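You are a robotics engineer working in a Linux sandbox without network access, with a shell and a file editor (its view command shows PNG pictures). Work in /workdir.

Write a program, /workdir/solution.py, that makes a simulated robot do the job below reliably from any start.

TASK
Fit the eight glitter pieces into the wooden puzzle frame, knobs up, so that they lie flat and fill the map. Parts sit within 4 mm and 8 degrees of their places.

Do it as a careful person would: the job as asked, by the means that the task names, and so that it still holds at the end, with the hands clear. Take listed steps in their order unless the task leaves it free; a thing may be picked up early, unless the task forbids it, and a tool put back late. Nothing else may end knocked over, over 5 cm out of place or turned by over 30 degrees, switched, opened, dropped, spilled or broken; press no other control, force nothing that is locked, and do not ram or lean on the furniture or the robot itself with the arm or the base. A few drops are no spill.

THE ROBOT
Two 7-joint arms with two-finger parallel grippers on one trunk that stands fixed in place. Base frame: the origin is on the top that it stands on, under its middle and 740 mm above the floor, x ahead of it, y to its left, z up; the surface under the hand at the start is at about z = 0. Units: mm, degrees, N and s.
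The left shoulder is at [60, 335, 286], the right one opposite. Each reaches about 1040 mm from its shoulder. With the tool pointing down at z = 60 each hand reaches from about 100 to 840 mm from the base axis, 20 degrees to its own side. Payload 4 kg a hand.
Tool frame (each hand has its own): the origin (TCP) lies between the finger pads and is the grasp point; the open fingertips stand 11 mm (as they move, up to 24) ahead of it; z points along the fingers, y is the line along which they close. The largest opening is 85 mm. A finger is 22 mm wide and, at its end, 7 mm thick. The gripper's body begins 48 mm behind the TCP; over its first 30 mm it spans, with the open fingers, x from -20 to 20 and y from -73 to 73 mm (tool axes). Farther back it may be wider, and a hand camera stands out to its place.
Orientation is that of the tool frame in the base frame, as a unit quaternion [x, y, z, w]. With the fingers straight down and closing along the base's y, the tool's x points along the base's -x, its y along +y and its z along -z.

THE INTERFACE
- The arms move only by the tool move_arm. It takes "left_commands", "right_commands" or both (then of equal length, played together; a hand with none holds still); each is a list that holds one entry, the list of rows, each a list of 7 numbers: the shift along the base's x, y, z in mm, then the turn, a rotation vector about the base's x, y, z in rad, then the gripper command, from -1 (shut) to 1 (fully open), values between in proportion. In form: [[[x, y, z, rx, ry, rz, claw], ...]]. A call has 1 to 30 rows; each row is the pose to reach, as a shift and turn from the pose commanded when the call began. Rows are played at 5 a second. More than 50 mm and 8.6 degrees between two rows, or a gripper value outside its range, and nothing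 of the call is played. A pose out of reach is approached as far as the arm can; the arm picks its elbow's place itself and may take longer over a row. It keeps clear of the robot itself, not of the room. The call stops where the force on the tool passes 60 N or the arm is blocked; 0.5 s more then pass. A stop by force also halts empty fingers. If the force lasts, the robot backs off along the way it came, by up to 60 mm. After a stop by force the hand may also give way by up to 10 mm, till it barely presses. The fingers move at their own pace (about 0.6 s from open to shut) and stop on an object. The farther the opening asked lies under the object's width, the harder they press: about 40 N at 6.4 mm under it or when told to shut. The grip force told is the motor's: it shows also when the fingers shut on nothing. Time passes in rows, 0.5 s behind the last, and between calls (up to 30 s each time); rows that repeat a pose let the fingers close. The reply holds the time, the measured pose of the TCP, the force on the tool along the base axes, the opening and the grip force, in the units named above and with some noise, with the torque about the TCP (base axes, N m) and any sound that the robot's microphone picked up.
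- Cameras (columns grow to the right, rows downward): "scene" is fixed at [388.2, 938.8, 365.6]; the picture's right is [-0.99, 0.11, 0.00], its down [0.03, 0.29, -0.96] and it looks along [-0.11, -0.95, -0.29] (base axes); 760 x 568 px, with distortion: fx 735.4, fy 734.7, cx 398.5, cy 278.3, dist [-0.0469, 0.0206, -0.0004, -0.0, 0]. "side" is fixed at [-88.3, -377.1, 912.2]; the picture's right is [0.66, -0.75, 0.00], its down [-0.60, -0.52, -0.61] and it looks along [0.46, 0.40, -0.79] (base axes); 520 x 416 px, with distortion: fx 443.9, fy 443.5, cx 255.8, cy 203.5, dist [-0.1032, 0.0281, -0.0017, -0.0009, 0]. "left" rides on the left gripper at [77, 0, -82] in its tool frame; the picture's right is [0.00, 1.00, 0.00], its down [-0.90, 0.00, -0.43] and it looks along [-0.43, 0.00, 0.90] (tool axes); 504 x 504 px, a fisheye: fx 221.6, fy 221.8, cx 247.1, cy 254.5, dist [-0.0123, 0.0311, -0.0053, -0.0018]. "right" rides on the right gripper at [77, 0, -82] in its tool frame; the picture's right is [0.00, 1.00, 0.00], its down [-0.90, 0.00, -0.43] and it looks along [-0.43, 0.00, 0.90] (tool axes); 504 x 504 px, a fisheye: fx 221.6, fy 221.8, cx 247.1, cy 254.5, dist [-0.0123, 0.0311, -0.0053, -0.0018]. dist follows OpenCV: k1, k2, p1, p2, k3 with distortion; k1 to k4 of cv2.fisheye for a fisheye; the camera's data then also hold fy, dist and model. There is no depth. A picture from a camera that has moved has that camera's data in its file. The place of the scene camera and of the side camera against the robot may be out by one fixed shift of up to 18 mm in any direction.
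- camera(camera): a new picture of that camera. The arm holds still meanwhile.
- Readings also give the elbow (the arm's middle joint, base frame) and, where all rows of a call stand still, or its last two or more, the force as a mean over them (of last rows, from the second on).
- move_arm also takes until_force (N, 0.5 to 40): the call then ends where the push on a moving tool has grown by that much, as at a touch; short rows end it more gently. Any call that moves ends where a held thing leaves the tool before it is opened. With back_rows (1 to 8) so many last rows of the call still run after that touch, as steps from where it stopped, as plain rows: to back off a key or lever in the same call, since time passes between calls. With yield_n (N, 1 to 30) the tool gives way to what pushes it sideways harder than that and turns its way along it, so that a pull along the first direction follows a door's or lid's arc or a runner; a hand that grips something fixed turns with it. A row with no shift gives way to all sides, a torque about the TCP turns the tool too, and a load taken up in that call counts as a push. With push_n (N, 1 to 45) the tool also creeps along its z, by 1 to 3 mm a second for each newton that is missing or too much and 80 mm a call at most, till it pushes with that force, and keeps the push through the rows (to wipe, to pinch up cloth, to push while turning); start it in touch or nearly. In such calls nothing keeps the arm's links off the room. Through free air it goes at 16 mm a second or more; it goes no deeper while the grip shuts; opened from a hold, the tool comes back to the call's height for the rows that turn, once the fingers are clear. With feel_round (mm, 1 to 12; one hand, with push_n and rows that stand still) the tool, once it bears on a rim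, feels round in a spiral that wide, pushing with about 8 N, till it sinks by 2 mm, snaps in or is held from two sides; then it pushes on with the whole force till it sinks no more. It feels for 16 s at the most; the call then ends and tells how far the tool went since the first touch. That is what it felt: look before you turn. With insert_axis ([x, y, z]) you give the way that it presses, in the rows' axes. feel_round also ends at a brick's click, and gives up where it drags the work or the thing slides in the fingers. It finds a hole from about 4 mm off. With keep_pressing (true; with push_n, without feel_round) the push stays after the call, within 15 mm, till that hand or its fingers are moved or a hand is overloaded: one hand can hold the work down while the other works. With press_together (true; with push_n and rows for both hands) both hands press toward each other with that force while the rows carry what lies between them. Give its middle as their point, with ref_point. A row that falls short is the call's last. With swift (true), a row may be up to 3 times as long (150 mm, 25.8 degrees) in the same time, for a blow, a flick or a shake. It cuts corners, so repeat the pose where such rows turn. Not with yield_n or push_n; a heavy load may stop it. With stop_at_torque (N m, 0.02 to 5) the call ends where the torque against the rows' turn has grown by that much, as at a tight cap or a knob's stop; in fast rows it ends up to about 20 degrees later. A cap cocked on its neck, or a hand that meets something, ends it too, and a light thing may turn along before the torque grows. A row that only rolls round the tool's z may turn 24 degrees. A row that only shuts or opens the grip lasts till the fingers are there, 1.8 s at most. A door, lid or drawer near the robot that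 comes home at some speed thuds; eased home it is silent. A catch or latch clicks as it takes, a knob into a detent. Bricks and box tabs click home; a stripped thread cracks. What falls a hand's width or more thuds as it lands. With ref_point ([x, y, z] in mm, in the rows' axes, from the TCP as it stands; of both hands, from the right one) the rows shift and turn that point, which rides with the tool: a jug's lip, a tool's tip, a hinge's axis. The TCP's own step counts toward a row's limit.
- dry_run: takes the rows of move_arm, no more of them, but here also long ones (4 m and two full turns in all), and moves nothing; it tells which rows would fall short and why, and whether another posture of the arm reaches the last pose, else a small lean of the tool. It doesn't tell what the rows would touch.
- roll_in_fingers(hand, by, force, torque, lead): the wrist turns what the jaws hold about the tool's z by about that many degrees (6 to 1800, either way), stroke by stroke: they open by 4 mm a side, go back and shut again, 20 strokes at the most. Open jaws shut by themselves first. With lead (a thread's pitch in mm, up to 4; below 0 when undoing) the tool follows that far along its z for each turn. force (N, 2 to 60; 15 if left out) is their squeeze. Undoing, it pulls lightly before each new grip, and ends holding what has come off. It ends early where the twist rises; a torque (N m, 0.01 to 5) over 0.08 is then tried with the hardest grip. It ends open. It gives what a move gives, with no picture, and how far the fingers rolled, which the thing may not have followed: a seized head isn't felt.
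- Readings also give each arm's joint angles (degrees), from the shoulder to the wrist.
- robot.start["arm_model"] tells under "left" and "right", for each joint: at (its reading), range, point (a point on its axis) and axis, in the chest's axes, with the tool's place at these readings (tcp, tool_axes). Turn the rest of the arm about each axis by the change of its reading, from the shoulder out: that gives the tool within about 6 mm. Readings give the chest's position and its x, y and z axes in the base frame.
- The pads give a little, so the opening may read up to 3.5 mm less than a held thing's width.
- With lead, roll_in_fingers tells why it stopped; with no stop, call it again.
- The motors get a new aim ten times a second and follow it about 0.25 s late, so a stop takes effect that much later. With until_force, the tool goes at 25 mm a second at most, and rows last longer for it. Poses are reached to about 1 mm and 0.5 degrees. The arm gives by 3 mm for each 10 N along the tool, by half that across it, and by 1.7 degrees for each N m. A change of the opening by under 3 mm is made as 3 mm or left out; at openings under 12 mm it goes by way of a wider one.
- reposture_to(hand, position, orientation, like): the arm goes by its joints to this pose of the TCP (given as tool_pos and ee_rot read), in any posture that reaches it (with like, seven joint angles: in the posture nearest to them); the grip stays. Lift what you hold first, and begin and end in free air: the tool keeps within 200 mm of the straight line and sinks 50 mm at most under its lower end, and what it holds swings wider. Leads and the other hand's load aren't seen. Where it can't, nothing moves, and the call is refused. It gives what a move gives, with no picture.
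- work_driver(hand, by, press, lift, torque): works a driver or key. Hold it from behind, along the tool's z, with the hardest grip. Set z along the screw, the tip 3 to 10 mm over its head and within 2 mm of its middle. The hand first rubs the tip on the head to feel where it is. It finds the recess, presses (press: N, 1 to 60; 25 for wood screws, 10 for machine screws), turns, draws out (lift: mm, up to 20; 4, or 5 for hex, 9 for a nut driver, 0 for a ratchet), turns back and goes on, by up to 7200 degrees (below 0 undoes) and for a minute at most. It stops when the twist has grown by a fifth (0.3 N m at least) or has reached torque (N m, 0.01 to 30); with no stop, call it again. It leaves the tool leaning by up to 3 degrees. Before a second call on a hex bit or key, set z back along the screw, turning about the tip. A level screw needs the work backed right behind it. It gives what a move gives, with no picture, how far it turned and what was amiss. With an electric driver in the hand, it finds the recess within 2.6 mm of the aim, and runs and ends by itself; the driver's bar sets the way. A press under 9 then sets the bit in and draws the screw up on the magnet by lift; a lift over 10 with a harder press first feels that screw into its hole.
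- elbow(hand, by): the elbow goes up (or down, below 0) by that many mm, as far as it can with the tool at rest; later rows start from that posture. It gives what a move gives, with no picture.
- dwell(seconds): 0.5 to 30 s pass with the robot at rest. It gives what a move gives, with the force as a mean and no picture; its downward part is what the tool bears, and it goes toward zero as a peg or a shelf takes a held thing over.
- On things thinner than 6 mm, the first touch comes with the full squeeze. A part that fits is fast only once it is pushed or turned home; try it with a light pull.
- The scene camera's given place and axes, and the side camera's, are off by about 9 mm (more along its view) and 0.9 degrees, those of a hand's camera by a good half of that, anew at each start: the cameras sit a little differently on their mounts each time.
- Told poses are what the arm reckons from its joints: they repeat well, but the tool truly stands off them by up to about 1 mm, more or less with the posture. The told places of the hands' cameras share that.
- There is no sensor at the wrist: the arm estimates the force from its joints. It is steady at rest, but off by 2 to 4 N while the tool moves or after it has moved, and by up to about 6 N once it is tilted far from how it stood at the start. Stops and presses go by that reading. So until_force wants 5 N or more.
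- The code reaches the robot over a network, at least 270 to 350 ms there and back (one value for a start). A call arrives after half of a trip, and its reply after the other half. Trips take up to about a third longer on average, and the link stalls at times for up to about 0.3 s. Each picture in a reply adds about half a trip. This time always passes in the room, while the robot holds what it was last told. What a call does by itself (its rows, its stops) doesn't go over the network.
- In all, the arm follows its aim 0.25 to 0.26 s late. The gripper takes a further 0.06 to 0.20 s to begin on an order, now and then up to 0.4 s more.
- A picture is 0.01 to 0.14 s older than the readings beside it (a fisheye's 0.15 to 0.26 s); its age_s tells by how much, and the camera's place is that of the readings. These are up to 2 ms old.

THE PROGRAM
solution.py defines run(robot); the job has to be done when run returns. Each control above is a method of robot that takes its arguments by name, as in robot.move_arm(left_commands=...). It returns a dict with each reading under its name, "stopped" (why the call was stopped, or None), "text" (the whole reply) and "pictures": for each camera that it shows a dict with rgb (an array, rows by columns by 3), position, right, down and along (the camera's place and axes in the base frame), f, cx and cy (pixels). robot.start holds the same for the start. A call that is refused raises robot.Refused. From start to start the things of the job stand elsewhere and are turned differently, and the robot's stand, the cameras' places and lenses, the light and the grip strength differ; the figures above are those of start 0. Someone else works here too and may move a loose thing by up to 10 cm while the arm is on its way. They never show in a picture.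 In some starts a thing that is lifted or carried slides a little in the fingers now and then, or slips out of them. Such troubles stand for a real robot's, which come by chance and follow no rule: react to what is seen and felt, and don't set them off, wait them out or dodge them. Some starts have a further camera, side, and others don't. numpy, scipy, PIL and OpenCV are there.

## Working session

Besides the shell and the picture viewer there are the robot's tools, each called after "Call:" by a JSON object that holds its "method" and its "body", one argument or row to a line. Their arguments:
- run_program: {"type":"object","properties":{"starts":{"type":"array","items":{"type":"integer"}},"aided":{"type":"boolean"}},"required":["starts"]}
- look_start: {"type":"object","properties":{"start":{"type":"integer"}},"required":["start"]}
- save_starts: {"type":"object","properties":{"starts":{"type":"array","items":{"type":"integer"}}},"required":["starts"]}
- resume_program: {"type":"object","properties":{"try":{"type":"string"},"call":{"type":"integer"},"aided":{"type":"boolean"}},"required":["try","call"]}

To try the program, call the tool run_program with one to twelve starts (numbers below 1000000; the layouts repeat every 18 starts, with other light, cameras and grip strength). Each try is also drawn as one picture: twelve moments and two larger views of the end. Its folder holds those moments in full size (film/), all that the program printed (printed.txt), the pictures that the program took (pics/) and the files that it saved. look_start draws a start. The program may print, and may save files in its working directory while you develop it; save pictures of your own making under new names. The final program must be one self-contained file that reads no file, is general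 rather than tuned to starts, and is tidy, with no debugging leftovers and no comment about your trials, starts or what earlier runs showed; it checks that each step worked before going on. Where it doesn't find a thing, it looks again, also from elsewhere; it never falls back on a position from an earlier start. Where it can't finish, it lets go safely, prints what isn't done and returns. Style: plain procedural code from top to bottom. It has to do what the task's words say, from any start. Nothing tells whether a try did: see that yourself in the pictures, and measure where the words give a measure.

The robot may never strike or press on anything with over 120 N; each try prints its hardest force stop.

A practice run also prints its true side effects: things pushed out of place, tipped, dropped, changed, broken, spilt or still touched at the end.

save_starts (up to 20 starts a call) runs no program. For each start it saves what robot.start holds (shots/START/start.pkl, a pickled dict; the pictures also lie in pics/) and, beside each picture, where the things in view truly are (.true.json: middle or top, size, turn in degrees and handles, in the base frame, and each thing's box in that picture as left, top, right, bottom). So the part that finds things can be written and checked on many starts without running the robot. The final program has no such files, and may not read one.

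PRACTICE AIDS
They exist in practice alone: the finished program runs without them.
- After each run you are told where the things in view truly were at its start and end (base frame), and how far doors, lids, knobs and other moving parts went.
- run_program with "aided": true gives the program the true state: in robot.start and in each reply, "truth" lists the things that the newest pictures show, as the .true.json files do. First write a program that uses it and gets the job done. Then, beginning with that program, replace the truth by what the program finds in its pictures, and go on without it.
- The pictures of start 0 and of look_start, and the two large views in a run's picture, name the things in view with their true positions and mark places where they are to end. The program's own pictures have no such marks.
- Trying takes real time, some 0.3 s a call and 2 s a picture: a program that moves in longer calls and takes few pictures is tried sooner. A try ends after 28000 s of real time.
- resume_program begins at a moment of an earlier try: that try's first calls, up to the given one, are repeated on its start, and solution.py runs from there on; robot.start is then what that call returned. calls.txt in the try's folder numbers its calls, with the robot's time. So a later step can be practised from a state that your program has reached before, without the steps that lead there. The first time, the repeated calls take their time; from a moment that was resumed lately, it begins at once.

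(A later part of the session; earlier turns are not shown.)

```bash
cd /workdir/runs; for d in 009_*; do echo $d; grep -v "^ *[0-9]* *\(move\|swing\|fit\)" $d/log.txt | cut -c1-330; done
```

```text
009_start0
  42 mount left [ 4.29 -0.18 -1.21  0.1   0.65 -0.21] [250.01  19.95  28.3   -0.11  -0.85  10.27] {'left': array([0.23, 0.95, 0.1 ]), 'right': array([0., 0., 0.])}
  91 mount right [ 2.54  4.1   4.83 -0.51 -0.2  -0.11] [249.44  18.15  26.43  -0.04  -0.84  10.31] {'left': array([0.23, 0.95, 0.1 ]), 'right': array([-0.57, -0.69, -1.08])}
  91 handle north-east right direct True 160 lean 0 [338.23 233.15  15.8 ] 1
 131    held 0.95 0.97 [ 0.21  0.5  -0.05 -0.    0.01  0.06] [ 0.51  0.35 -0.73  0.36  0.06  0.16]
 131 room 0.67 [-0.42 -0.51  0.    0.    0.   -0.19]
 138    held 0.91 0.91 [ 0.37  0.04  0.   -0.1   0.04  0.4 ] [ 0.39  0.    0.1  -0.71 -0.29  0.23]
 143    held 0.96 0.96 [ 0.15 -0.06  0.03  0.05 -0.03 -0.06] [ 0.04  0.05  0.29  0.08 -0.05  0.03]
 148 touch north-east 0 height -0.1 [ 0.53  0.3  -0.1   0.03  0.05  0.12] [-0.3, -0.8, 1.6]
 162    seen north-east share 0.99 side 0.5 up 0.2
 162 seated {'neast': [-0.2, -0.3, -0.4]}
 162 handle south-east right direct True 60 lean 0 [ 512.82 -303.66   16.06] 0
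 199    held 0.83 0.88 [ 0.04 -0.17 -0.04 -0.08 -0.   -0.13] [-0.17 -0.55 -0.54 -1.37 -0.73 -0.04]
 199 room 0.51 [-0.21 -0.1   0.    0.    0.    0.05]
 209    held 0.95 0.98 [-0.13 -0.12  0.08 -0.09  0.07 -0.04] [ 0.11  0.15  1.01 -1.08  0.52  0.03]
 214    held 0.95 0.99 [-0.03 -0.1   0.07 -0.08  0.08  0.01] [ 0.2   0.11  0.8  -0.91  1.19 -0.11]
 219 EXP touch 0 [ 0.41  0.24  0.11  0.11 -0.    0.46]
 222    held 0.94 1.00 [-0.07 -0.12  0.07 -0.08  0.08 -0.36] [ 0.26  0.16  0.87 -0.69  1.08 -0.5 ]
 226 EXP touch 1 [ 1.18  1.65  9.26  0.02  0.11 -0.28]
 230 EXP feel 4.6 [-0.68  0.76 -0.21  0.22 -0.05 -0.28] [-0.1, -0.5, 1.8] stopped in row 2 (right hand): it sank and bears again, or is held from two sides; the commanded pose is now the measured one | time: 230.1 left_tool_pos: [353.7, 328.7, 559.9] left_ee_rot: [0.991, 0.002, 0.13, 0.001] left_contact_force: [-0.4, -0.7, 0.6] 
 233    held 0.96 0.97 [-0.06 -0.16  0.08 -0.01  0.06 -0.24] [ 0.2   0.22  0.93 -0.23  0.39 -0.25]
 239 EXP touch 2 [-0.64  0.67 -0.39  0.19  0.06  0.28]
 242    held 0.96 0.97 [-0.06 -0.15  0.07 -0.03  0.05 -0.24] [ 0.21  0.22  0.89 -0.12  0.49 -0.33]
 248 EXP touch 3 [-0.79 -0.14 -0.55  0.09  0.12 -0.04]
 251    held 0.98 0.99 [-0.03 -0.13  0.08 -0.    0.05 -0.18] [ 0.22  0.26  0.9  -0.08  0.33 -0.2 ]
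 256 EXP touch 4 [-0.28 -0.88 -0.3  -0.   -0.05  0.08]
 259    held 0.98 0.99 [-0.03 -0.13  0.08  0.01  0.04 -0.18] [ 0.25  0.3   0.95  0.11  0.56 -0.29]
 265 EXP touch 5 [ 0.36 -0.56 -0.24  0.07  0.1  -0.02]
 268    held 0.99 1.00 [-0.01 -0.12  0.08  0.01  0.04 -0.15] [ 0.25  0.29  0.95  0.15  0.35 -0.2 ]
 273 touch south-east 0 height -0.13 [ 0.12 -0.15 -0.13 -0.16 -0.24 -0.09] [0.0, -0.5, 2.1]
 288    seen south-east share 0.95 side 0.8 up 0.5
 288    seen north-east share 0.95 side 0.5 up -0.0
 288 seated {'seast': [0.7, -0.1, 0.1], 'neast': [0.2, 0.5, 0.1]}
 288 handle lakes left direct True 0 lean 0 [ 312.1  -189.37   15.39] 1
 320    held 0.85 0.94 [-0.27 -0.11 -0.05  0.02  0.06  0.28] [-0.85 -0.16 -0.99  1.43  0.73 -0.43]
 320 room 0.81 [-1.51 -0.97  0.    0.    0.    0.17]
 329    held 0.98 0.97 [-0.03  0.09  0.01 -0.    0.04 -0.49] [-0.05  0.07  0.29  0.16  0.97 -0.43]
 334    held 0.96 0.99 [-0.05 -0.05  0.02 -0.    0.07  0.01] [ 0.03 -0.    0.39  0.24  0.87 -0.14]
 338 touch lakes 0 height 7.14 [-0.35 -0.5   7.14 -0.13 -0.56 -0.04] [-1.9, 0.9, -2.4]
 342 touch lakes 1 height 0.74 [ 0.1   0.52  0.74  0.18  0.33 -0.04] [0.8, 0.2, -0.5]
 357    seen lakes share 0.91 side 0.5 up 0.2
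 357    seen south-east share 0.97 side 0.5 up -0.2
 357    seen north-east share 1.00 side 0.6 up -0.7
 357 seated {'lakes': [-0.1, 0.2, 0.2], 'seast': [0.4, -0.1, 0.1], 'neast': [-0.2, 0.3, 0.1]}
 357 handle gulf left direct True -20 lean 0 [459.46 403.11  15.58] 0
 392    held 0.81 0.92 [-0.02 -0.4  -0.05 -0.04 -0.03  0.39] [-0.44 -0.09 -0.95  0.08 -0.3   0.47]
 392 room 0.55 [0.08 0.19 0.   0.   0.   0.03]
 404    held 0.86 0.90 [-0.01 -0.18  0.   -0.09 -0.03 -2.07] [ 0.02 -0.09 -0.12 -1.41 -0.57 -1.72]
 409    held 0.87 0.94 [-0.17 -0.    0.02  0.01  0.05 -0.68] [-0.27  0.01 -0.12 -0.27  0.82 -0.47]
 414 EXP touch 0 [ 0.61  0.07 -0.89 -0.21  0.08  0.31]
 418    held 0.85 0.94 [-0.21 -0.11  0.01 -0.02  0.06 -0.74] [-0.41 -0.   -0.29 -0.41  1.08 -0.42]
 422 EXP touch 1 [ 1.02  1.38  7.22  0.41 -0.17 -0.26]
 426 EXP feel 4.2 [ 0.84 -0.49 -0.88 -0.31 -0.22  0.55] [0.0, -0.8, 1.2] stopped in row 2 (left hand): it sank and bears again, or is held from two sides; the commanded pose is now the measured one | time: 425.7 left_tool_pos: [268.8, -21.2, 56.5] left_ee_rot: [0.997, -0.072, 0.011, 0.003] left_contact_force: [0.0, -0.8, 1.2] le
 429    held 0.92 0.95 [-0.23 -0.07  0.   -0.02  0.07 -0.91] [-0.36  0.01 -0.06  0.13  1.15 -0.83]
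 433 EXP touch 2 [-1.01  0.5   7.33 -0.   -0.21  0.53]
 437 EXP feel 4.3 [ 0.15 -0.54 -1.09 -0.26 -0.74  0.75] [0.7, 0.3, 1.6] stopped in row 2 (left hand): it sank and bears again, or is held from two sides; the commanded pose is now the measured one | time: 437.1 left_tool_pos: [268.0, -21.6, 56.3] left_ee_rot: [0.997, -0.07, 0.015, 0.001] left_contact_force: [0.7, 0.3, 1.6] left_
 441    held 0.85 0.94 [-0.27 -0.18  0.02 -0.06  0.09 -1.34] [-0.3  -0.04  0.15 -0.07  1.39 -1.16]
 445 EXP touch 3 [-1.27 -0.71  5.65 -0.09 -0.15 -0.11]
 449 EXP feel 4.0 [ 0.09 -0.56 -1.17  0.13 -0.69  0.69] [-1.8, 1.2, 1.3] stopped in row 2 (left hand): it sank and bears again, or is held from two sides; the commanded pose is now the measured one | time: 448.7 left_tool_pos: [267.8, -21.7, 56.2] left_ee_rot: [0.997, -0.071, 0.014, -0.002] left_contact_force: [-1.8, 1.2, 1.3] l
 452    held 0.91 0.94 [-0.34 -0.01  0.05 -0.02  0.1  -1.63] [-0.28 -0.05  0.15 -0.56  1.21 -1.22]
 456 EXP touch 4 [-0.02 -1.4   7.81 -0.18 -0.05  0.56]
 460 EXP feel 3.6 [ 0.54 -0.33 -0.99 -0.18 -0.05  0.56] [-1.1, -1.1, 1.5] stopped in row 2 (left hand): it sank and bears again, or is held from two sides; the commanded pose is now the measured one | time: 459.5 left_tool_pos: [268.5, -21.3, 56.4] left_ee_rot: [0.997, -0.072, 0.009, 0.002] left_contact_force: [-1.1, -1.1, 1.5] 
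 463    held 0.92 0.95 [-0.31 -0.05  0.02 -0.05  0.08 -1.51] [-0.38  0.05 -0.03 -0.3   0.98 -1.27]
 467 EXP touch 5 [ 1.21 -1.23  7.53 -0.12 -0.05 -0.44]
 472 EXP feel 5.3 [-0.57  0.63 -1.32 -0.3  -0.36  1.4 ] [-0.4, 0.9, 1.3] stopped in row 2 (left hand): it sank and bears again, or is held from two sides; the commanded pose is now the measured one | time: 472.0 left_tool_pos: [267.1, -20.4, 56.1] left_ee_rot: [0.998, -0.065, 0.012, 0.003] left_contact_force: [-0.4, 0.9, 1.3] le
 476    held 0.88 0.95 [-0.38  0.04  0.03 -0.04  0.09 -1.34] [-0.38  0.02  0.12 -0.48  1.04 -0.96]
 479 touch gulf 0 height 6.95 [-0.02 -0.54  6.95 -0.27  0.06 -0.02] [0.7, -1.5, 1.0]
 484 touch gulf 1 height -0.95 [ 0.08  0.31 -0.95  0.15 -0.17  0.09] [-1.0, 1.7, 1.6]
 499    seen gulf share 0.96 side 1.2 up -0.4
 499    seen lakes share 0.88 side 0.5 up -0.3
 499    seen south-east share 0.95 side 0.4 up -0.3
 499    seen north-east share 0.98 side 0.6 up -0.7
 499 seated {'ggulf': [0.0, 0.4, -1.1], 'lakes': [-0.1, 0.5, -0.1], 'seast': [0.2, -0.2, 0.1], 'neast': [-0.2, 0.3, 0.1]}
 505 END real 836 cpu 32
009_start11
  44 mount left [-1.28  0.02 -2.18  0.13  0.24 -0.07] [344.77  28.14  28.8    0.11   0.03 -89.27] {'left': array([-0.65, -0.15,  0.02]), 'right': array([0., 0., 0.])}
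  94 mount right [-0.57 -1.12 -0.44 -0.13  0.22 -0.39] [347.77  27.59  26.52   0.25  -0.16 -89.68] {'left': array([-0.65, -0.15,  0.02]), 'right': array([ 0.67, -0.2 , -0.99])}
  94 handle north-east right direct True 140 lean 0 [183.89 288.73  12.98] 6
 124    held 0.93 0.97 [ 0.03 -0.29  0.06  0.07 -0.1  -0.18] [-0.27  0.05  0.83 -0.39 -1.15  0.15]
 124 room 0.67 [-0.42 -0.51  0.    0.    0.   -0.19]
 134    held 0.91 0.96 [ 0.14  0.38  0.05 -0.06  0.11  0.62] [-0.6   0.99  1.37 -0.17  1.53  0.13]
 139    held 0.94 0.98 [ 0.13  0.17  0.12  0.11 -0.06  0.2 ] [-0.49  0.78  1.41  0.1   0.44  0.15]
 145 touch north-east 0 height -0.96 [ 0.41 -0.16 -0.96  0.02  0.    0.01] [0.8, -0.7, 0.4]
 161    seen north-east share 0.98 side 0.8 up -0.4
 161 seated {'neast': [0.2, 0.7, -0.0]}
 161 handle south-east right direct True 70 lean 0 [ 413.96 -368.14   16.02] 4
 191    held 0.95 0.96 [-0.46  0.21  0.03  0.03 -0.02 -0.  ] [-0.4   0.56  0.56  0.14 -0.64  0.26]
 191 room 0.69 [-0.24  0.4   0.    0.    0.   -0.1 ]
 203    held 0.88 0.94 [ 0.56 -0.1   0.02 -0.   -0.02  0.01] [ 0.5   0.3   0.8  -0.58 -1.84  0.49]
 208    held 0.84 0.92 [ 0.33 -0.07  0.04 -0.   -0.   -0.03] [ 0.29  0.57  1.24  0.14 -0.76  0.26]
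 214 EXP touch 0 [ 0.85  0.02 -0.15 -0.02  0.16  0.35]
 217    held 0.89 0.89 [ 0.12 -0.14  0.04 -0.02 -0.01 -0.46] [ 0.14  0.31  0.84 -0.18 -0.93 -0.19]
 221 EXP touch 1 [ 0.98  1.4   8.65 -0.07  0.05 -0.15]
 230 EXP feel 9.3 [ 0.32  0.27 -0.15 -0.21 -0.05  1.24] [-0.3, -3.3, 0.6] stopped in row 2 (right hand): it sank and bears again, or is held from two sides; the commanded pose is now the measured one | time: 230.2 left_tool_pos: [355.0, 330.6, 560.6] left_ee_rot: [0.991, 0.002, 0.131, 0.002] left_contact_force: [1.0, -0.7, -1.1]
 234    held 0.92 0.97 [ 0.13 -0.18  0.05  0.02 -0.02 -1.25] [ 0.25  0.37  0.95  0.04 -0.51 -1.03]
 237 EXP touch 2 [-0.67  0.63  8.   -0.18 -0.09  0.25]
 256 EXP feel 18.8 [-1.81 -0.56 -0.2  -0.05  0.    1.99] [-0.8, -0.6, 4.2] None | time: 256.0 left_tool_pos: [354.9, 330.6, 560.7] left_ee_rot: [0.991, 0.002, 0.131, 0.002] left_contact_force: [1.1, -0.8, -1.0] left_mean force: [1.09, -0.75, -0.99] left_ft_torque: [0.22, 0.01, -0.02] left_width: 85.3 left_gripper_force: 0.0 left
 259    held 0.54 0.84 [ 0.68  0.26  0.04 -0.    0.02  0.61] [ 0.1   0.15  1.24 -0.26 -0.17 -2.4 ]
 259 SLID
 263 EXP touch 3 [-0.19  0.81  6.57  0.33 -0.11 -0.45]
 281 EXP feel 17.8 [ 3.74 -2.62  0.58 -0.4  -0.34 -4.29] [3.2, -1.5, 1.7] None | time: 281.2 left_tool_pos: [355.0, 330.5, 560.7] left_ee_rot: [0.991, 0.002, 0.131, 0.002] left_contact_force: [1.1, -0.6, -0.9] left_mean force: [1.08, -0.67, -0.95] left_ft_torque: [0.2, -0.01, -0.01] left_width: 85.3 left_gripper_force: 0.1 left_
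 285    held 0.84 0.90 [ 0.01  0.08  0.    0.04 -0.    2.22] [ 0.01  0.22 -0.07  0.87 -0.35  2.35]
 289 EXP touch 4 [ 1.59 -1.64  7.39 -0.33 -0.01  0.3 ]
 295 EXP feel 5.8 [ 1.45  0.06  0.28 -0.46 -0.11 -0.16] [-1.0, -2.5, -1.8] stopped in row 2 (right hand): it sank and bears again, or is held from two sides; the commanded pose is now the measured one | time: 294.6 left_tool_pos: [355.0, 330.6, 560.6] left_ee_rot: [0.991, 0.002, 0.131, 0.002] left_contact_force: [1.1, -0.6, -0.9
 298    held 0.91 0.94 [0.09 0.12 0.01 0.02 0.   0.44] [ 0.11  0.19 -0.04  0.42 -0.45  0.64]
 304 EXP touch 5 [ 0.01 -0.5   0.78  0.01 -0.16 -0.23]
 308    held 0.93 0.94 [ 0.11  0.15 -0.    0.01 -0.    0.3 ] [ 0.14  0.19 -0.04  0.32 -0.11  0.38]
 312 touch south-east 0 height 1.32 [ 0.11 -0.25  1.32  0.08 -0.19 -0.21] [-0.8, -2.8, -0.6]
 328    seen south-east share 0.95 side 0.9 up 0.4
 328    seen north-east share 0.98 side 0.7 up -0.0
 328 seated {'seast': [0.3, -0.8, 0.1], 'neast': [0.2, 0.5, -0.2]}
 328 handle lakes left direct True 0 lean 0 [ 254.08 -191.56   23.33] 3
 363    held 0.91 0.90 [-0.03  0.12 -0.01  0.01  0.11  0.45] [-0.49  0.11 -0.76  0.8   1.05 -0.06]
 363 room 0.69 [-1.54 -0.86  0.    0.    0.    0.24]
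 368    held 0.92 0.96 [ 0.   -0.07  0.02 -0.03  0.   -0.41] [ 0.21 -0.04  0.34 -0.73  0.   -0.17]
 373    held 1.00 1.00 [-0.   -0.    0.02 -0.02 -0.01  0.03] [ 0.16  0.04  0.26 -0.48 -0.09  0.16]
 379 touch lakes 0 height -0.53 [ 0.49  0.18 -0.53  0.3  -0.14 -0.08] [-0.7, 0.3, 1.9]
 394    seen lakes share 0.89 side 0.6 up -0.6
 394    seen south-east share 0.97 side 0.6 up -0.0
 394    seen north-east share 0.99 side 0.4 up 0.1
 394 seated {'lakes': [-0.2, 0.4, -0.0], 'seast': [-0.0, -0.5, 0.1], 'neast': [-0.3, 0.2, 0.1]}
 394 handle gulf left direct True 110 lean 0 [458.73 415.49  13.57] 1
 425    held 0.74 0.76 [-0.17 -0.01 -0.05 -0.06  0.08  0.31] [ 0.67 -0.63 -1.67 -1.19  0.65  0.23]
 425 room 0.3 [-0.1   0.15  0.    0.    0.   -0.07]
 431    held 0.76 0.84 [-0.11 -0.33  0.04  0.01 -0.07 -0.51] [-0.01 -0.27  0.51 -0.61 -1.73 -0.18]
 436    held 0.76 0.87 [-0.12 -0.19  0.03 -0.01 -0.02 -0.26] [-1.8   2.06  4.18 -3.23  2.98 -0.88]
 440 EXP touch 0 [1.38 0.48 8.37 0.11 0.06 0.15]
 445 EXP feel 5.8 [ 0.06 -0.41 -0.52  0.2   0.78 -0.42] [-0.3, 0.1, 2.7] stopped in row 2 (left hand): it sank and bears again, or is held from two sides; the commanded pose is now the measured one | time: 445.4 left_tool_pos: [300.1, 12.2, 56.4] left_ee_rot: [0.987, 0.158, 0.004, -0.006] left_contact_force: [-0.3, 0.1, 2.7] lef
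 449    held 0.81 0.96 [-0.02 -0.29  0.06  0.03 -0.02  0.95] [ 0.04  0.11  0.98  0.29 -1.38  1.35]
 452 EXP touch 1 [ 0.61  1.48  8.11  0.29 -0.15 -0.43]
 464 EXP feel 11.9 [ 2.05 -4.04 -0.98 -0.29  0.44 -1.94] [1.3, 0.4, 2.1] stopped in row 2 (left hand): it sank and bears again, or is held from two sides; the commanded pose is now the measured one | time: 464.4 left_tool_pos: [296.7, 10.3, 55.8] left_ee_rot: [0.989, 0.145, -0.001, -0.004] left_contact_force: [1.3, 0.4, 2.1] lef
 468    held 0.75 0.96 [-0.02 -0.25  0.04 -0.01  0.02  2.05] [ 0.03  0.3   1.41  0.5  -1.13  2.36]
 472 EXP touch 2 [-0.61  1.1   7.67  0.09 -0.18  0.42]
 485 EXP feel 13.3 [ 0.57 -1.18 -1.23  0.46  0.36 -3.74] [-0.2, -0.5, 1.6] stopped in row 2 (left hand): it sank and bears again, or is held from two sides; the commanded pose is now the measured one | time: 485.2 left_tool_pos: [296.4, 9.9, 55.8] left_ee_rot: [0.991, 0.132, 0.005, -0.002] left_contact_force: [-0.2, -0.5, 1.6] l
 489    held 0.77 0.85 [ 0.11 -0.27  0.07  0.01 -0.03  3.46] [-0.1  -0.31  0.59 -2.16  2.56  2.77]
 493 EXP touch 3 [-0.97 -0.12  7.07 -0.01  0.29 -0.59]
 505 EXP feel 12.2 [ 0.97 -0.98 -1.13 -0.03  0.41 -2.79] [-0.7, -0.9, 2.4] stopped in row 2 (left hand): it sank and bears again, or is held from two sides; the commanded pose is now the measured one | time: 504.8 left_tool_pos: [296.9, 9.5, 56.0] left_ee_rot: [0.99, 0.14, 0.001, -0.003] left_contact_force: [-0.7, -0.9, 2.4] lef
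 508    held 0.79 0.83 [-0.13 -0.34  0.03 -0.02  0.05  2.8 ] [-0.36 -0.1   0.91 -1.16  1.7   2.52]
 512 EXP touch 4 [-0.07 -1.39  6.65  0.39 -0.02  0.5 ]
 518 EXP feel 5.5 [ 0.63 -1.59 -1.25 -0.54 -0.07 -1.7 ] [0.8, 0.4, 1.6] stopped in row 2 (left hand): it sank and bears again, or is held from two sides; the commanded pose is now the measured one | time: 517.8 left_tool_pos: [296.5, 9.9, 55.8] left_ee_rot: [0.989, 0.15, -0.004, 0.0] left_contact_force: [0.8, 0.4, 1.6] left_mean
 521    held 0.73 0.97 [-0.24 -0.1   0.01 -0.03  0.06  1.52] [-0.15  0.55  1.56  1.04 -1.06  1.65]
 526 EXP touch 5 [ 0.43 -0.42  3.75 -0.01  0.13 -0.46]
 544 EXP feel 17.8 [ 0.98 -0.91 -1.76  0.21 -0.41 -1.61] [2.1, -2.9, 7.8] None | time: 543.5 left_tool_pos: [296.7, 9.4, 55.3] left_ee_rot: [0.988, 0.151, 0.002, 0.004] left_contact_force: [2.1, -2.9, 7.8] left_mean force: [0.94, -0.21, 6.16] left_ft_torque: [0.06, 0.22, 0.05] left_width: 13.0 left_gripper_force: 37.2 left_joint
 547    held 0.83 0.80 [ 0.37 -0.31  0.08  0.04 -0.04  3.02] [0.91 0.97 1.23 0.19 0.16 4.84]
 552 touch gulf 0 height 7.26 [ 1.13  0.49  7.26  0.04 -0.09  0.  ] [0.1, -0.2, 0.7]
 555 touch gulf 1 height 6.66 [-0.56 -0.14  6.66  0.04 -0.09  0.12] [0.5, -0.5, 2.2]
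 559 touch gulf 2 height 6.56 [-0.26 -0.14  6.56  0.04 -0.09  0.12] [-0.1, -0.2, 1.7]
 562 touch gulf 3 height 6.96 [ 0.43  0.38  6.96  0.04 -0.09  0.  ] [-0.7, 0.6, 1.3]
 566 touch gulf 4 height 6.66 [-0.17  0.07  6.66  0.04 -0.09  0.12] [-1.0, -1.2, 0.8]
 569 touch gulf 5 height 6.77 [-0.29 -0.15  6.77  0.23  0.18  0.12] [-0.5, -0.7, 1.0]
 573 touch gulf 6 height 7.07 [ 0.1   0.31  7.07 -0.31 -0.04 -0.47] [0.9, -0.2, 1.9]
 576 touch gulf 7 height 6.16 [-0.7  -0.44  6.16  0.5  -0.01  0.12] [0.9, -0.1, 1.6]
 579    held 0.81 0.89 [-0.08 -0.35  0.05  0.    0.05  3.09] [-0.19 -0.05  0.92 -0.8   2.49  2.65]
 583 touch gulf 0 height 7.12 [ 0.14 -0.07  7.12 -0.13  0.09  0.09] [-0.2, -0.7, 2.0]
 586 touch gulf 1 height 6.82 [-0.02 -0.01  6.82  0.01 -0.01  0.09] [-0.1, -0.4, 2.2]
 590 touch gulf 2 height 7.02 [ 0.04 -0.3   7.02  0.03 -0.12  0.09] [-0.1, -0.1, 2.5]
 593 touch gulf 3 height 7.12 [ 0.44  0.14  7.12 -0.13  0.09 -0.38] [0.1, 0.3, 0.9]
 597 touch gulf 4 height 6.92 [-0.42  0.19  6.92  0.01 -0.01  0.09] [-0.1, -0.1, 2.4]
 600 touch gulf 5 height 6.92 [ 0.39 -0.5   6.92  0.01 -0.01  0.09] [-0.7, -0.7, 2.1]
 604 touch gulf 6 height 7.32 [ 0.18  1.14  7.32 -0.11 -0.03  0.09] [-0.8, -0.2, 2.0]
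 607 touch gulf 7 height 6.62 [-0.77 -0.61  6.62  0.25 -0.08  0.09] [-0.6, -0.3, 0.6]
 608 SETBACK the gulf piece does not go in
 628    held 0.74 0.72 [ 0.66 -0.29  0.07  0.02 -0.06  3.71] [ 0.13  0.76  2.43 -1.13  1.23  3.34]
 650    seen lakes share 0.88 side 3.4 up -0.0
 650    seen south-east share 0.95 side 0.9 up -0.5
 650    seen north-east share 0.98 side 0.7 up -0.2
 650 seated {'lakes': [-2.2, -0.2, -1.5], 'seast': [0.3, 0.6, -0.3], 'neast': [0.3, 0.3, -0.2]}
 650 handle gulf left direct True 120 lean 0 [ 310.06 -180.42   14.93] 0
 677    held 0.73 0.84 [-0.22 -0.42  0.01  0.04 -0.05 -0.75] [-0.28 -0.29  0.64 -0.81 -2.22 -0.19]
 677 room -0.45 [-0.95 -0.27  0.    0.    0.    0.96]
 688    held 0.79 0.97 [ 0.42  0.14  0.05 -0.03 -0.03  0.65] [ 0.1   0.59  1.39 -1.53 -0.76  0.67]
 694    held 0.74 0.94 [ 0.01 -0.12  0.05 -0.04 -0.04  0.2 ] [-0.34  0.44  1.35 -1.22 -0.59  0.13]
 699 touch gulf 0 height -0.96 [ 0.48  0.01 -0.96  0.11  0.02 -0.1 ] [0.4, -0.5, 2.2]
 714    seen gulf share 0.94 side 0.6 up 0.4
 714    seen lakes share 0.92 side 1.7 up 0.4
 714    seen south-east share 0.96 side 0.5 up 0.8
 714    seen north-east share 1.00 side 0.4 up 0.5
 714 seated {'ggulf': [-0.4, -0.2, -0.2], 'lakes': [-1.4, -0.3, 0.4], 'seast': [0.2, 0.3, -0.2], 'neast': [0.3, 0.2, -0.1]}
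 720 END real 1314 cpu 40
```

```bash
cd /workdir/w; ls -la src; cat build.sh; cat src/0_head.py; cat src/2_geom.py; cat src/3_vision.py
```

```text
total 80
drwxr-xr-x 2 agent agent  4096 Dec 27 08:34 .
drwxr-xr-x 3 agent agent  4096 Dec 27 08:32 ..
-rw-r--r-- 1 agent agent   577 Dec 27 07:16 0_head.py
-rw-r--r-- 1 agent agent  4574 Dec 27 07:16 1_model.py
-rw-r--r-- 1 agent agent  3098 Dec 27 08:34 2_geom.py
-rw-r--r-- 1 agent agent 14086 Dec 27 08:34 3_vision.py
-rw-r--r-- 1 agent agent  9060 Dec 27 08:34 4_motion.py
-rw-r--r-- 1 agent agent 20380 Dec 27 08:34 5_task.py
-rw-r--r-- 1 agent agent  1314 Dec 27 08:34 8_exp.py
-rw-r--r-- 1 agent agent  1987 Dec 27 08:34 9_dev.py
cat /workdir/w/src/[0-9]_*.py > /workdir/solution.py; python3 -m py_compile /workdir/solution.py
"""Fit the eight knobbed pieces of a map puzzle into their wooden frame.

The hand cameras are calibrated on the frame, and the outlines of frame and pieces are fitted to the edges in their
pictures. Each piece is taken by its knob, lined up over its place, lowered in and checked. Units: mm, degrees, N.
A pose is a 4x4 matrix. A piece's origin is the foot of its knob, the frame's is the middle of its top.
"""
import itertools
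from types import SimpleNamespace

import cv2
import numpy as np
from scipy.optimize import minimize
from scipy.spatial.transform import Rotation

HOME = {name: np.array(knob) for name, (knob, _) in PIECES.items()}
OUTLINE = {name: np.array(outline) for name, (_, outline) in PIECES.items()}
FRAME_HALF = np.array([141.4, 101.5])
FRAME_TOP = 29.0
DEPTH = 6.4
THICK = 8.5
KNOB_HIGH = 16.5
KNOB_RADIUS = 6.55
LYING_TOP = 16.5
SEATED_TOP = 1.9
SEAM_BLUR = 0.4

SIDE = {"left": 1, "right": -1}
DOWN = np.diag([-1.0, 1.0, -1.0, 1.0])

S = SimpleNamespace()


# ---------------------------------------------------------------- geometry

def shift(x=0.0, y=0.0, z=0.0):
    pose = np.eye(4)
    pose[:3, 3] = x, y, z
    return pose


def turn(x=0.0, y=0.0, z=0.0):
    pose = np.eye(4)
    pose[:3, :3] = cv2.Rodrigues(np.radians([x, y, z]))[0]
    return pose


def twist(v):
    return shift(*v[:3]) @ turn(*v[3:6])


def untwist(pose):
    return np.r_[pose[:3, 3], Rotation.from_matrix(pose[:3, :3]).as_rotvec(degrees=True)]


def between(a, b):
    """Pose b in the axes of pose a."""
    return np.linalg.inv(a) @ b


def apply(pose, points):
    return np.asarray(points) @ pose[:3, :3].T + pose[:3, 3]


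def at_height(xy, z):
    return np.concatenate([xy, np.full(xy.shape[:-1] + (1,), z)], axis=-1)


def heading(pose):
    return np.degrees(np.arctan2(pose[1, 0], pose[0, 0]))


def tilt(pose):
    return np.degrees(np.arccos(min(1.0, abs(pose[2, 2]))))


def spin(xy, angle):
    return xy @ turn(z=angle)[:2, :2].T


def length(v):
    return np.linalg.norm(v, axis=-1)


def along_outline(corners, step, trim):
    """Points along the sides of an outline, and their outward normals."""
    points, normals = [], []
    for a, b in zip(corners, np.roll(corners, -1, axis=0)):
        size = length(b - a)
        way = (b - a) / size
        count = max(1, round((size - 2 * trim) / step))
        for s in trim + (np.arange(count) + 0.5) * (size - 2 * trim) / count:
            points.append(a + s * way)
            normals.append((way[1], -way[0]))
    return np.array(points), np.array(normals)


def outside_by(corners, points):
    """Distance of each point from an outline, below zero inside it."""
    contour = corners.astype(np.float32)
    return -np.array([cv2.pointPolygonTest(contour, (float(x), float(y)), True) for x, y in points])


CAMERA_SEAT = shift(76.9, 0.0, -81.6) @ turn(-20.0, -20.0, 88.35)
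RING = np.array([(np.cos(a), np.sin(a)) for a in np.linspace(0, 2 * np.pi, 24, endpoint=False)])
FRAME_CORNERS = FRAME_HALF * [(-1, -1), (1, -1), (1, 1), (-1, 1)]
BORDER = along_outline(FRAME_CORNERS, 4.0, 8.0)
SHORE = along_outline(RECESS, 2.0, 0.8)
RIM = {name: along_outline(corners, 1.5, 0.8) for name, corners in OUTLINE.items()}


def neighbours_of(name):
    """For each point of a piece's rim, the piece that it meets in the finished map, or else the frame."""
    beyond = RIM[name][0] + 2 * RIM[name][1] + HOME[name]
    depths = {other: outside_by(OUTLINE[other] + HOME[other], beyond) for other in PIECES if other != name}
    depths["frame"] = -outside_by(RECESS, beyond)
    return np.array(list(depths))[np.argmin(list(depths.values()), axis=0)]


MEETS = {name: neighbours_of(name) for name in PIECES}


# ---------------------------------------------------------------- pictures

def make_view(hand, picture, opening):
    u, _, v = np.linalg.svd(np.column_stack([picture["right"], picture["down"], picture["along"]]))
    told = shift(*picture["position"])
    told[:3, :3] = u @ v
    rgb = cv2.GaussianBlur(picture["rgb"].astype(np.float32), (0, 0), 0.7)
    return SimpleNamespace(hand=hand, lens=picture, rgb=rgb, tool=told @ np.linalg.inv(CAMERA_SEAT), opening=opening)


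def from_tool(view):
    """The same view in the tool's own axes, for things that ride with the hand."""
    return SimpleNamespace(**{**vars(view), "tool": np.eye(4)})


def eye_of(view):
    return view.tool @ CAMERA_SEAT @ S.mount[view.hand]


def project(view, points):
    """Pixels of points that are given in the camera's axes."""
    lens = view.lens
    radius = np.hypot(points[..., 0], points[..., 1]) + 1e-9
    angle = np.arctan2(radius, points[..., 2])
    scale = angle * np.polyval([*lens["dist"][::-1], 1.0], angle ** 2) / radius
    return points[..., :2] * scale[..., None] * [lens["f"], lens["fy"]] + [lens["cx"], lens["cy"]]


def pixels(view, pose, points):
    return project(view, apply(between(eye_of(view), pose), points))


def sample(image, uv, how=cv2.INTER_LINEAR, beyond=0):
    uv = uv.astype(np.float32)
    return cv2.remap(image, uv[..., 0], uv[..., 1], how, borderValue=beyond)


def paint(mask, uv):
    cv2.fillConvexPoly(mask, cv2.convexHull(np.round(uv).astype(np.int32)), 1)


def hidden_mask(view, pieces=None):
    """The pixels that show nothing, the gripper, or one of the given pieces (name: pose)."""
    mask = np.ones(view.rgb.shape[:2], np.uint8)
    cv2.circle(mask, (mask.shape[1] // 2, mask.shape[0] // 2), min(mask.shape) // 2 - 6, 0, -1)
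    half, tip = view.opening / 2, np.interp(view.opening, [0, 30, 60, 85], [24.5, 23.5, 19.0, 11.5])
    parts = [[(x, y, z) for x in (-38, 38) for y in (-40, 40) for z in (-62, -90)]]
    for side in (-1, 1):
        parts.append([(x, side * (half + y), tip - z) for x in (-11.5, 11.5) for y, z in ((0, 0), (8, 0), (0, 40), (12, 40))])
        parts.append([(x, side * y, z) for x in (-20, 20)
                      for y, z in ((half, tip - 38), (half + 30, tip - 38), (half + 40, -50), (62, -75), (5, -65))])
    for part in parts:
        paint(mask, pixels(view, view.tool, np.array(part)))
    for name, pose in (pieces or {}).items():
        top, foot = (pixels(view, pose, at_height(OUTLINE[name], z)) for z in (0.0, -THICK))
        cv2.fillPoly(mask, [np.round(top).astype(np.int32)], 1)
        for i in range(len(top)):
            paint(mask, np.array([top[i - 1], top[i], foot[i - 1], foot[i]]))
        paint(mask, pixels(view, pose, np.vstack([at_height(RING * KNOB_RADIUS, z) for z in (0.0, KNOB_HIGH)])))
    return cv2.dilate(mask, cv2.getStructuringElement(cv2.MORPH_ELLIPSE, (7, 7)))


def contrast(change):
    """Strength of a change of colour; a change of hue counts more than one of brightness."""
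    grey = change.mean(axis=-1, keepdims=True)
    return np.sqrt(grey[..., 0] ** 2 + 4 * ((change - grey) ** 2).sum(axis=-1))


# ---------------------------------------------------------------- fitting outlines to edges

def sight_at(points, eye, z):
    """Where the lines of sight to these points cross the level z."""
    return points[:, :2] + (eye[:2] - points[:, :2]) * ((z - points[:, 2]) / (eye[2] - points[:, 2]))[:, None]


def wall_width(xy, normals, eye, height):
    """Width in radians under which an upright wall shows; below zero if it faces away."""
    return ((eye[:2] - xy) * normals).sum(axis=1) * height / (length(eye[:2] - xy) ** 2 + eye[2] ** 2)


def edge_rows(xy, z, normals, brighter, weight, keep):
    """Rows of: point, normal, the sign of the change of brightness outward (0: any change), weight."""
    return np.column_stack([at_height(xy, z), normals, np.full(len(xy), brighter), np.full(len(xy), weight)])[keep]


def frame_edges(eye):
    xy, normals = SHORE
    wall = wall_width(xy, -normals, eye, DEPTH)
    floor_shows = outside_by(RECESS, sight_at(at_height(xy, -DEPTH), eye, 0.0)) < -0.3
    return np.vstack([edge_rows(xy, 0.0, normals, -1, 1.0, wall < -0.001),
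                      edge_rows(xy, -DEPTH, normals, -1, 1.0, (wall > 0.008) & floor_shows),
                      edge_rows(BORDER[0], 0.0, BORDER[1], 1, 1.0, wall_width(*BORDER, eye, DEPTH) < -0.001)])


def piece_edges(name, eye, among):
    """among names what the piece lies against; there its edge shows as the near side of a dark seam."""
    xy, normals = RIM[name]
    wall = wall_width(xy, normals, eye, THICK)
    foot_shows = outside_by(OUTLINE[name], sight_at(at_height(xy, -THICK), eye, 0.0)) > 0.5
    free, at_frame = ~np.isin(MEETS[name], list(among)), MEETS[name] == "frame"
    rows = np.vstack([edge_rows(xy, 0.0, normals, 0, 1.0, free & (wall < 0.002)),
                      edge_rows(xy, 0.0, normals, 0, 0.5, free & (wall > 0.012)),
                      edge_rows(xy, -THICK, normals, 0, 0.2, free & (wall > 0.016) & foot_shows),
                      edge_rows(xy, 0.0, normals, -1, 0.5, ~free & at_frame),
                      edge_rows(xy - SEAM_BLUR * normals, 0.0, normals, -1, 0.4, ~free & ~at_frame)])
    for z in np.linspace(0, KNOB_HIGH, 6):
        rows = rows[length(sight_at(rows[:, :3], eye, z)) > KNOB_RADIUS + 2]
    cap = RING * KNOB_RADIUS
    return np.vstack([rows, edge_rows(cap, KNOB_HIGH, RING, 0, 0.7, wall_width(cap, RING, eye, 1.0) < 0)])


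def measure_edges(view, mask, name, pose, reach, among=()):
    """Search the picture across each visible edge of a piece (the frame, if name is None) for where it really is.

    Gives the misses in pixels, their weights, and their slopes for a twist of the thing and of the camera.
    """
    seen = between(eye_of(view), pose)
    eye = np.linalg.inv(seen)[:3, 3]
    rows = frame_edges(eye) if name is None else piece_edges(name, eye, among)
    uv = project(view, apply(seen, rows[:, :3]))
    free = sample(mask, uv[None], cv2.INTER_NEAREST, 1)[0] == 0
    if free.sum() < 3:
        return None
    rows, uv = rows[free], uv[free]
    points = apply(seen, rows[:, :3])
    tangent = project(view, points + 0.1 * np.column_stack([-rows[:, 4], rows[:, 3]]) @ seen[:3, :2].T) - uv
    tangent /= length(tangent)[:, None]
    normal = np.column_stack([-tangent[:, 1], tangent[:, 0]])

    steps = np.arange(-reach, reach + 0.01, 0.25)
    grid = uv[:, None] + steps[:, None] * normal[:, None]
    profile = sum(sample(view.rgb, grid + k * tangent[:, None], cv2.INTER_CUBIC) for k in (-0.7, 0, 0.7)) / 3
    change = np.gradient(profile, 0.25, axis=1)
    strength = np.where(rows[:, 5:6] == 0, contrast(change), change.mean(axis=2) * rows[:, 5:6])
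    best = (strength * (1 - 0.4 * (steps / reach) ** 2)).argmax(axis=1)
    index = np.arange(len(rows))
    for _ in range(3):
        best = np.clip(best, 1, len(steps) - 2)
        before, peak, after = (strength[index, best + k] for k in (-1, 0, 1))
        place = steps[best] + 0.25 * np.clip(0.5 * (before - after) / (before - 2 * peak + after - 1e-6), -1, 1)
        best = best + (after > peak) - (before > peak)
    found = (peak >= before) & (peak >= after) & (peak > 3)

    slope = np.column_stack([((project(view, points + 0.01 * e) - uv) * normal).sum(axis=1) / 0.01 for e in np.eye(3)])
    own = slope @ seen[:3, :3]
    return SimpleNamespace(miss=np.where(found, place, 99.0), weight=rows[:, 6], clarity=np.clip(peak / 10, 0, 1),
                           thing=np.column_stack([own, np.radians(np.cross(rows[:, :3], own))]),
                           camera=-np.column_stack([slope, np.radians(np.cross(points, slope))]), rows=rows)


def fit(views, name, pose, slack, reaches=(6, 4, 3, 3, 2, 2, 2), others=None, among=(), calibrate=False):
    """Refine the pose of a piece (the frame, if name is None) on the edges in the views.

    slack is how far off the given pose may be, along and about its own axes. others are pieces that may hide it.
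    With calibrate, the camera's seat on the hand is refined too. Gives the pose and the share of edges that match.
    """
    masks = [hidden_mask(view, others) for view in views]
    first, hand = pose, views[0].hand
    firmness = np.r_[slack, [0.1], [5, 5, 5, 0.7, 0.7, 0.7] if calibrate else [1e-6] * 6] ** -2.0
    swell, share = 0.0, 0.0
    for reach in reaches:
        found = [m for m in (measure_edges(v, mask, name, pose, reach, among) for v, mask in zip(views, masks)) if m]
        if sum(len(m.miss) for m in found) < 25:
            return first, 0.0
        miss = np.concatenate([m.miss for m in found]) - swell
        weight = np.concatenate([m.weight for m in found])
        clarity = np.concatenate([m.clarity for m in found])
        slopes = np.vstack([np.column_stack([m.thing, np.ones(len(m.miss)), m.camera]) for m in found])
        off = np.r_[untwist(between(first, pose)), swell, untwist(S.mount[hand]) * calibrate]
        step = np.zeros(13)
        for _ in range(4):
            trust = 3 * weight * clarity / (1 + ((miss - slopes @ step) / (0.4 * reach)) ** 2) ** 2
            step = np.linalg.solve(slopes.T @ (slopes * trust[:, None]) + np.diag(firmness),
                                   slopes.T @ (trust * miss) - firmness * off)
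        pose, swell = pose @ twist(step), swell + step[6]
        if calibrate:
            S.mount[hand] = S.mount[hand] @ twist(step[7:])
        share = np.average((np.abs(miss - slopes @ step) < 0.8) * np.minimum(1.5 * clarity, 1), weights=weight)
    return pose, share


# ---------------------------------------------------------------- finding things

def from_above(view, centre, half, cell, z):
    """The picture laid flat on the level z (rows along y), and which of its cells are in view."""
    x, y = np.meshgrid(*(np.arange(-h, h + 0.01, cell) + c for c, h in zip(centre, half)))
    uv = pixels(view, np.eye(4), at_height(np.stack([x, y], axis=-1), z))
    return sample(view.rgb, uv), sample(hidden_mask(view), uv, cv2.INTER_NEAREST, 1) == 0


def search_frame(view):
    """Find the frame anywhere in a view by its brown rim. Gives its pose and the share of edges that match."""
    cell, centre, half = 4.0, np.array([320.0, 0.0]), np.array([480.0, 620.0])
    flat, in_view = from_above(view, centre, half, cell, FRAME_TOP)
    red, green, blue = np.log(flat + 8).transpose(2, 0, 1)
    brown = np.clip(np.minimum(red - green - 0.2, green - blue) / 0.15, 0, 1)
    brown = np.where(in_view, brown - 0.5, 0).astype(np.float32)
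    guesses = []
    for angle in range(0, 360, 4):
        pattern = np.zeros((97, 97), np.float32)
        for corners, value in ((FRAME_CORNERS + 14 * np.sign(FRAME_CORNERS), -1), (FRAME_CORNERS, 1), (RECESS, -1)):
            cv2.fillPoly(pattern, [np.round(16 * (spin(corners, angle) / cell + 48)).astype(np.int32)], value, shift=4)
        pattern[pattern > 0] *= (pattern < 0).sum() / (pattern > 0).sum()
        _, score, _, corner = cv2.minMaxLoc(cv2.matchTemplate(brown, pattern, cv2.TM_CCORR))
        guesses.append((score, angle, *(centre - half + (np.array(corner) + 48) * cell)))
    best = max(guesses)
    flipped = max(g for g in guesses if abs((g[1] - best[1]) % 360 - 180) < 30)
    return max((fit([view], None, shift(x, y, FRAME_TOP) @ turn(z=angle), [10, 10, 5, 2, 2, 4], (9, 7, 5, 4, 3, 2, 2))
                for _, angle, x, y in (best, flipped)), key=lambda result: result[1])


def knobs_in(view, centre=(330.0, 0.0), half=(390.0, 720.0), z=LYING_TOP, count=20):
    """The places of the small spots that are yellower than all round them, the clearest first."""
    cell = 2.0
    flat, in_view = from_above(view, centre, half, cell, z + 0.8 * KNOB_HIGH)
    green, blue = flat[..., 1], flat[..., 2]
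    yellow = cv2.GaussianBlur(np.where(in_view, (green - blue) / (green + blue + 40), 0).astype(np.float32), (0, 0), 1.3)
    around = np.sort([np.roll(yellow, np.round(way * 7.5).astype(int), axis=(0, 1)) for way in RING[::2]], axis=0)
    lead = (yellow - around[-3]) * in_view
    peaks = (lead == cv2.dilate(lead, np.ones((15, 15), np.uint8))) & (lead > 0.025)
    cells = sorted(zip(*np.nonzero(peaks)), key=lambda peak: -lead[peak])[:count]
    return [np.array(centre) - half + cell * np.array([column, row]) for row, column in cells]


def search_piece(view, spot, names, z=LYING_TOP):
    """Which piece lies round a knob's spot. Gives its name, its pose and the share of edges that match."""
    half, bins = 92, 12
    flat, in_view = from_above(view, spot[:2], (half, half), 1.0, z)
    flat = cv2.GaussianBlur(flat, (0, 0), 1.0)
    dy, dx = np.gradient(flat, axis=(0, 1))
    maps = []
    for angle in np.arange(bins) * np.pi / bins:
        across, along = (contrast(np.cos(a) * dx + np.sin(a) * dy) for a in (angle, angle + np.pi / 2))
        edge = np.where(in_view, np.maximum(across - along, 0) / (across + 4), 0.15).astype(np.float32)
        maps.append(cv2.GaussianBlur(cv2.dilate(edge, np.ones((3, 3), np.uint8)), (0, 0), 0.8))
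    maps = np.array(maps).ravel()
    size, angles = 2 * half + 1, np.arange(0, 360, 3)
    offsets = np.array(list(itertools.product(range(-12, 13, 2), repeat=2)))
    guesses = []
    for name in names:
        xy, normals = (part[::2] @ [1, 1j] * np.exp(1j * np.radians(angles))[:, None] for part in RIM[name])
        kind = np.round(np.angle(normals) / np.pi * bins).astype(int) % bins
        cells = (kind * size + np.round(xy.imag).astype(int) + half) * size + np.round(xy.real).astype(int) + half
        score = maps[cells[:, None] + (offsets @ [1, size])[:, None]].mean(axis=2)
        a, o = np.unravel_index(score.argmax(), score.shape)
        guesses.append((score[a, o], name, shift(*(spot[:2] + offsets[o]), z) @ turn(z=angles[a])))
    guesses.sort(key=lambda guess: -guess[0])
    results = []
    for score, name, pose in guesses[:3]:
        pose, share = fit([view], name, pose, [5, 5, 6, 6, 6, 4], (4, 4, 3, 3, 2, 2, 2))
        results.append((share + score, name, pose, share, score))
    return max(results, key=lambda result: result[0])[1:]
```

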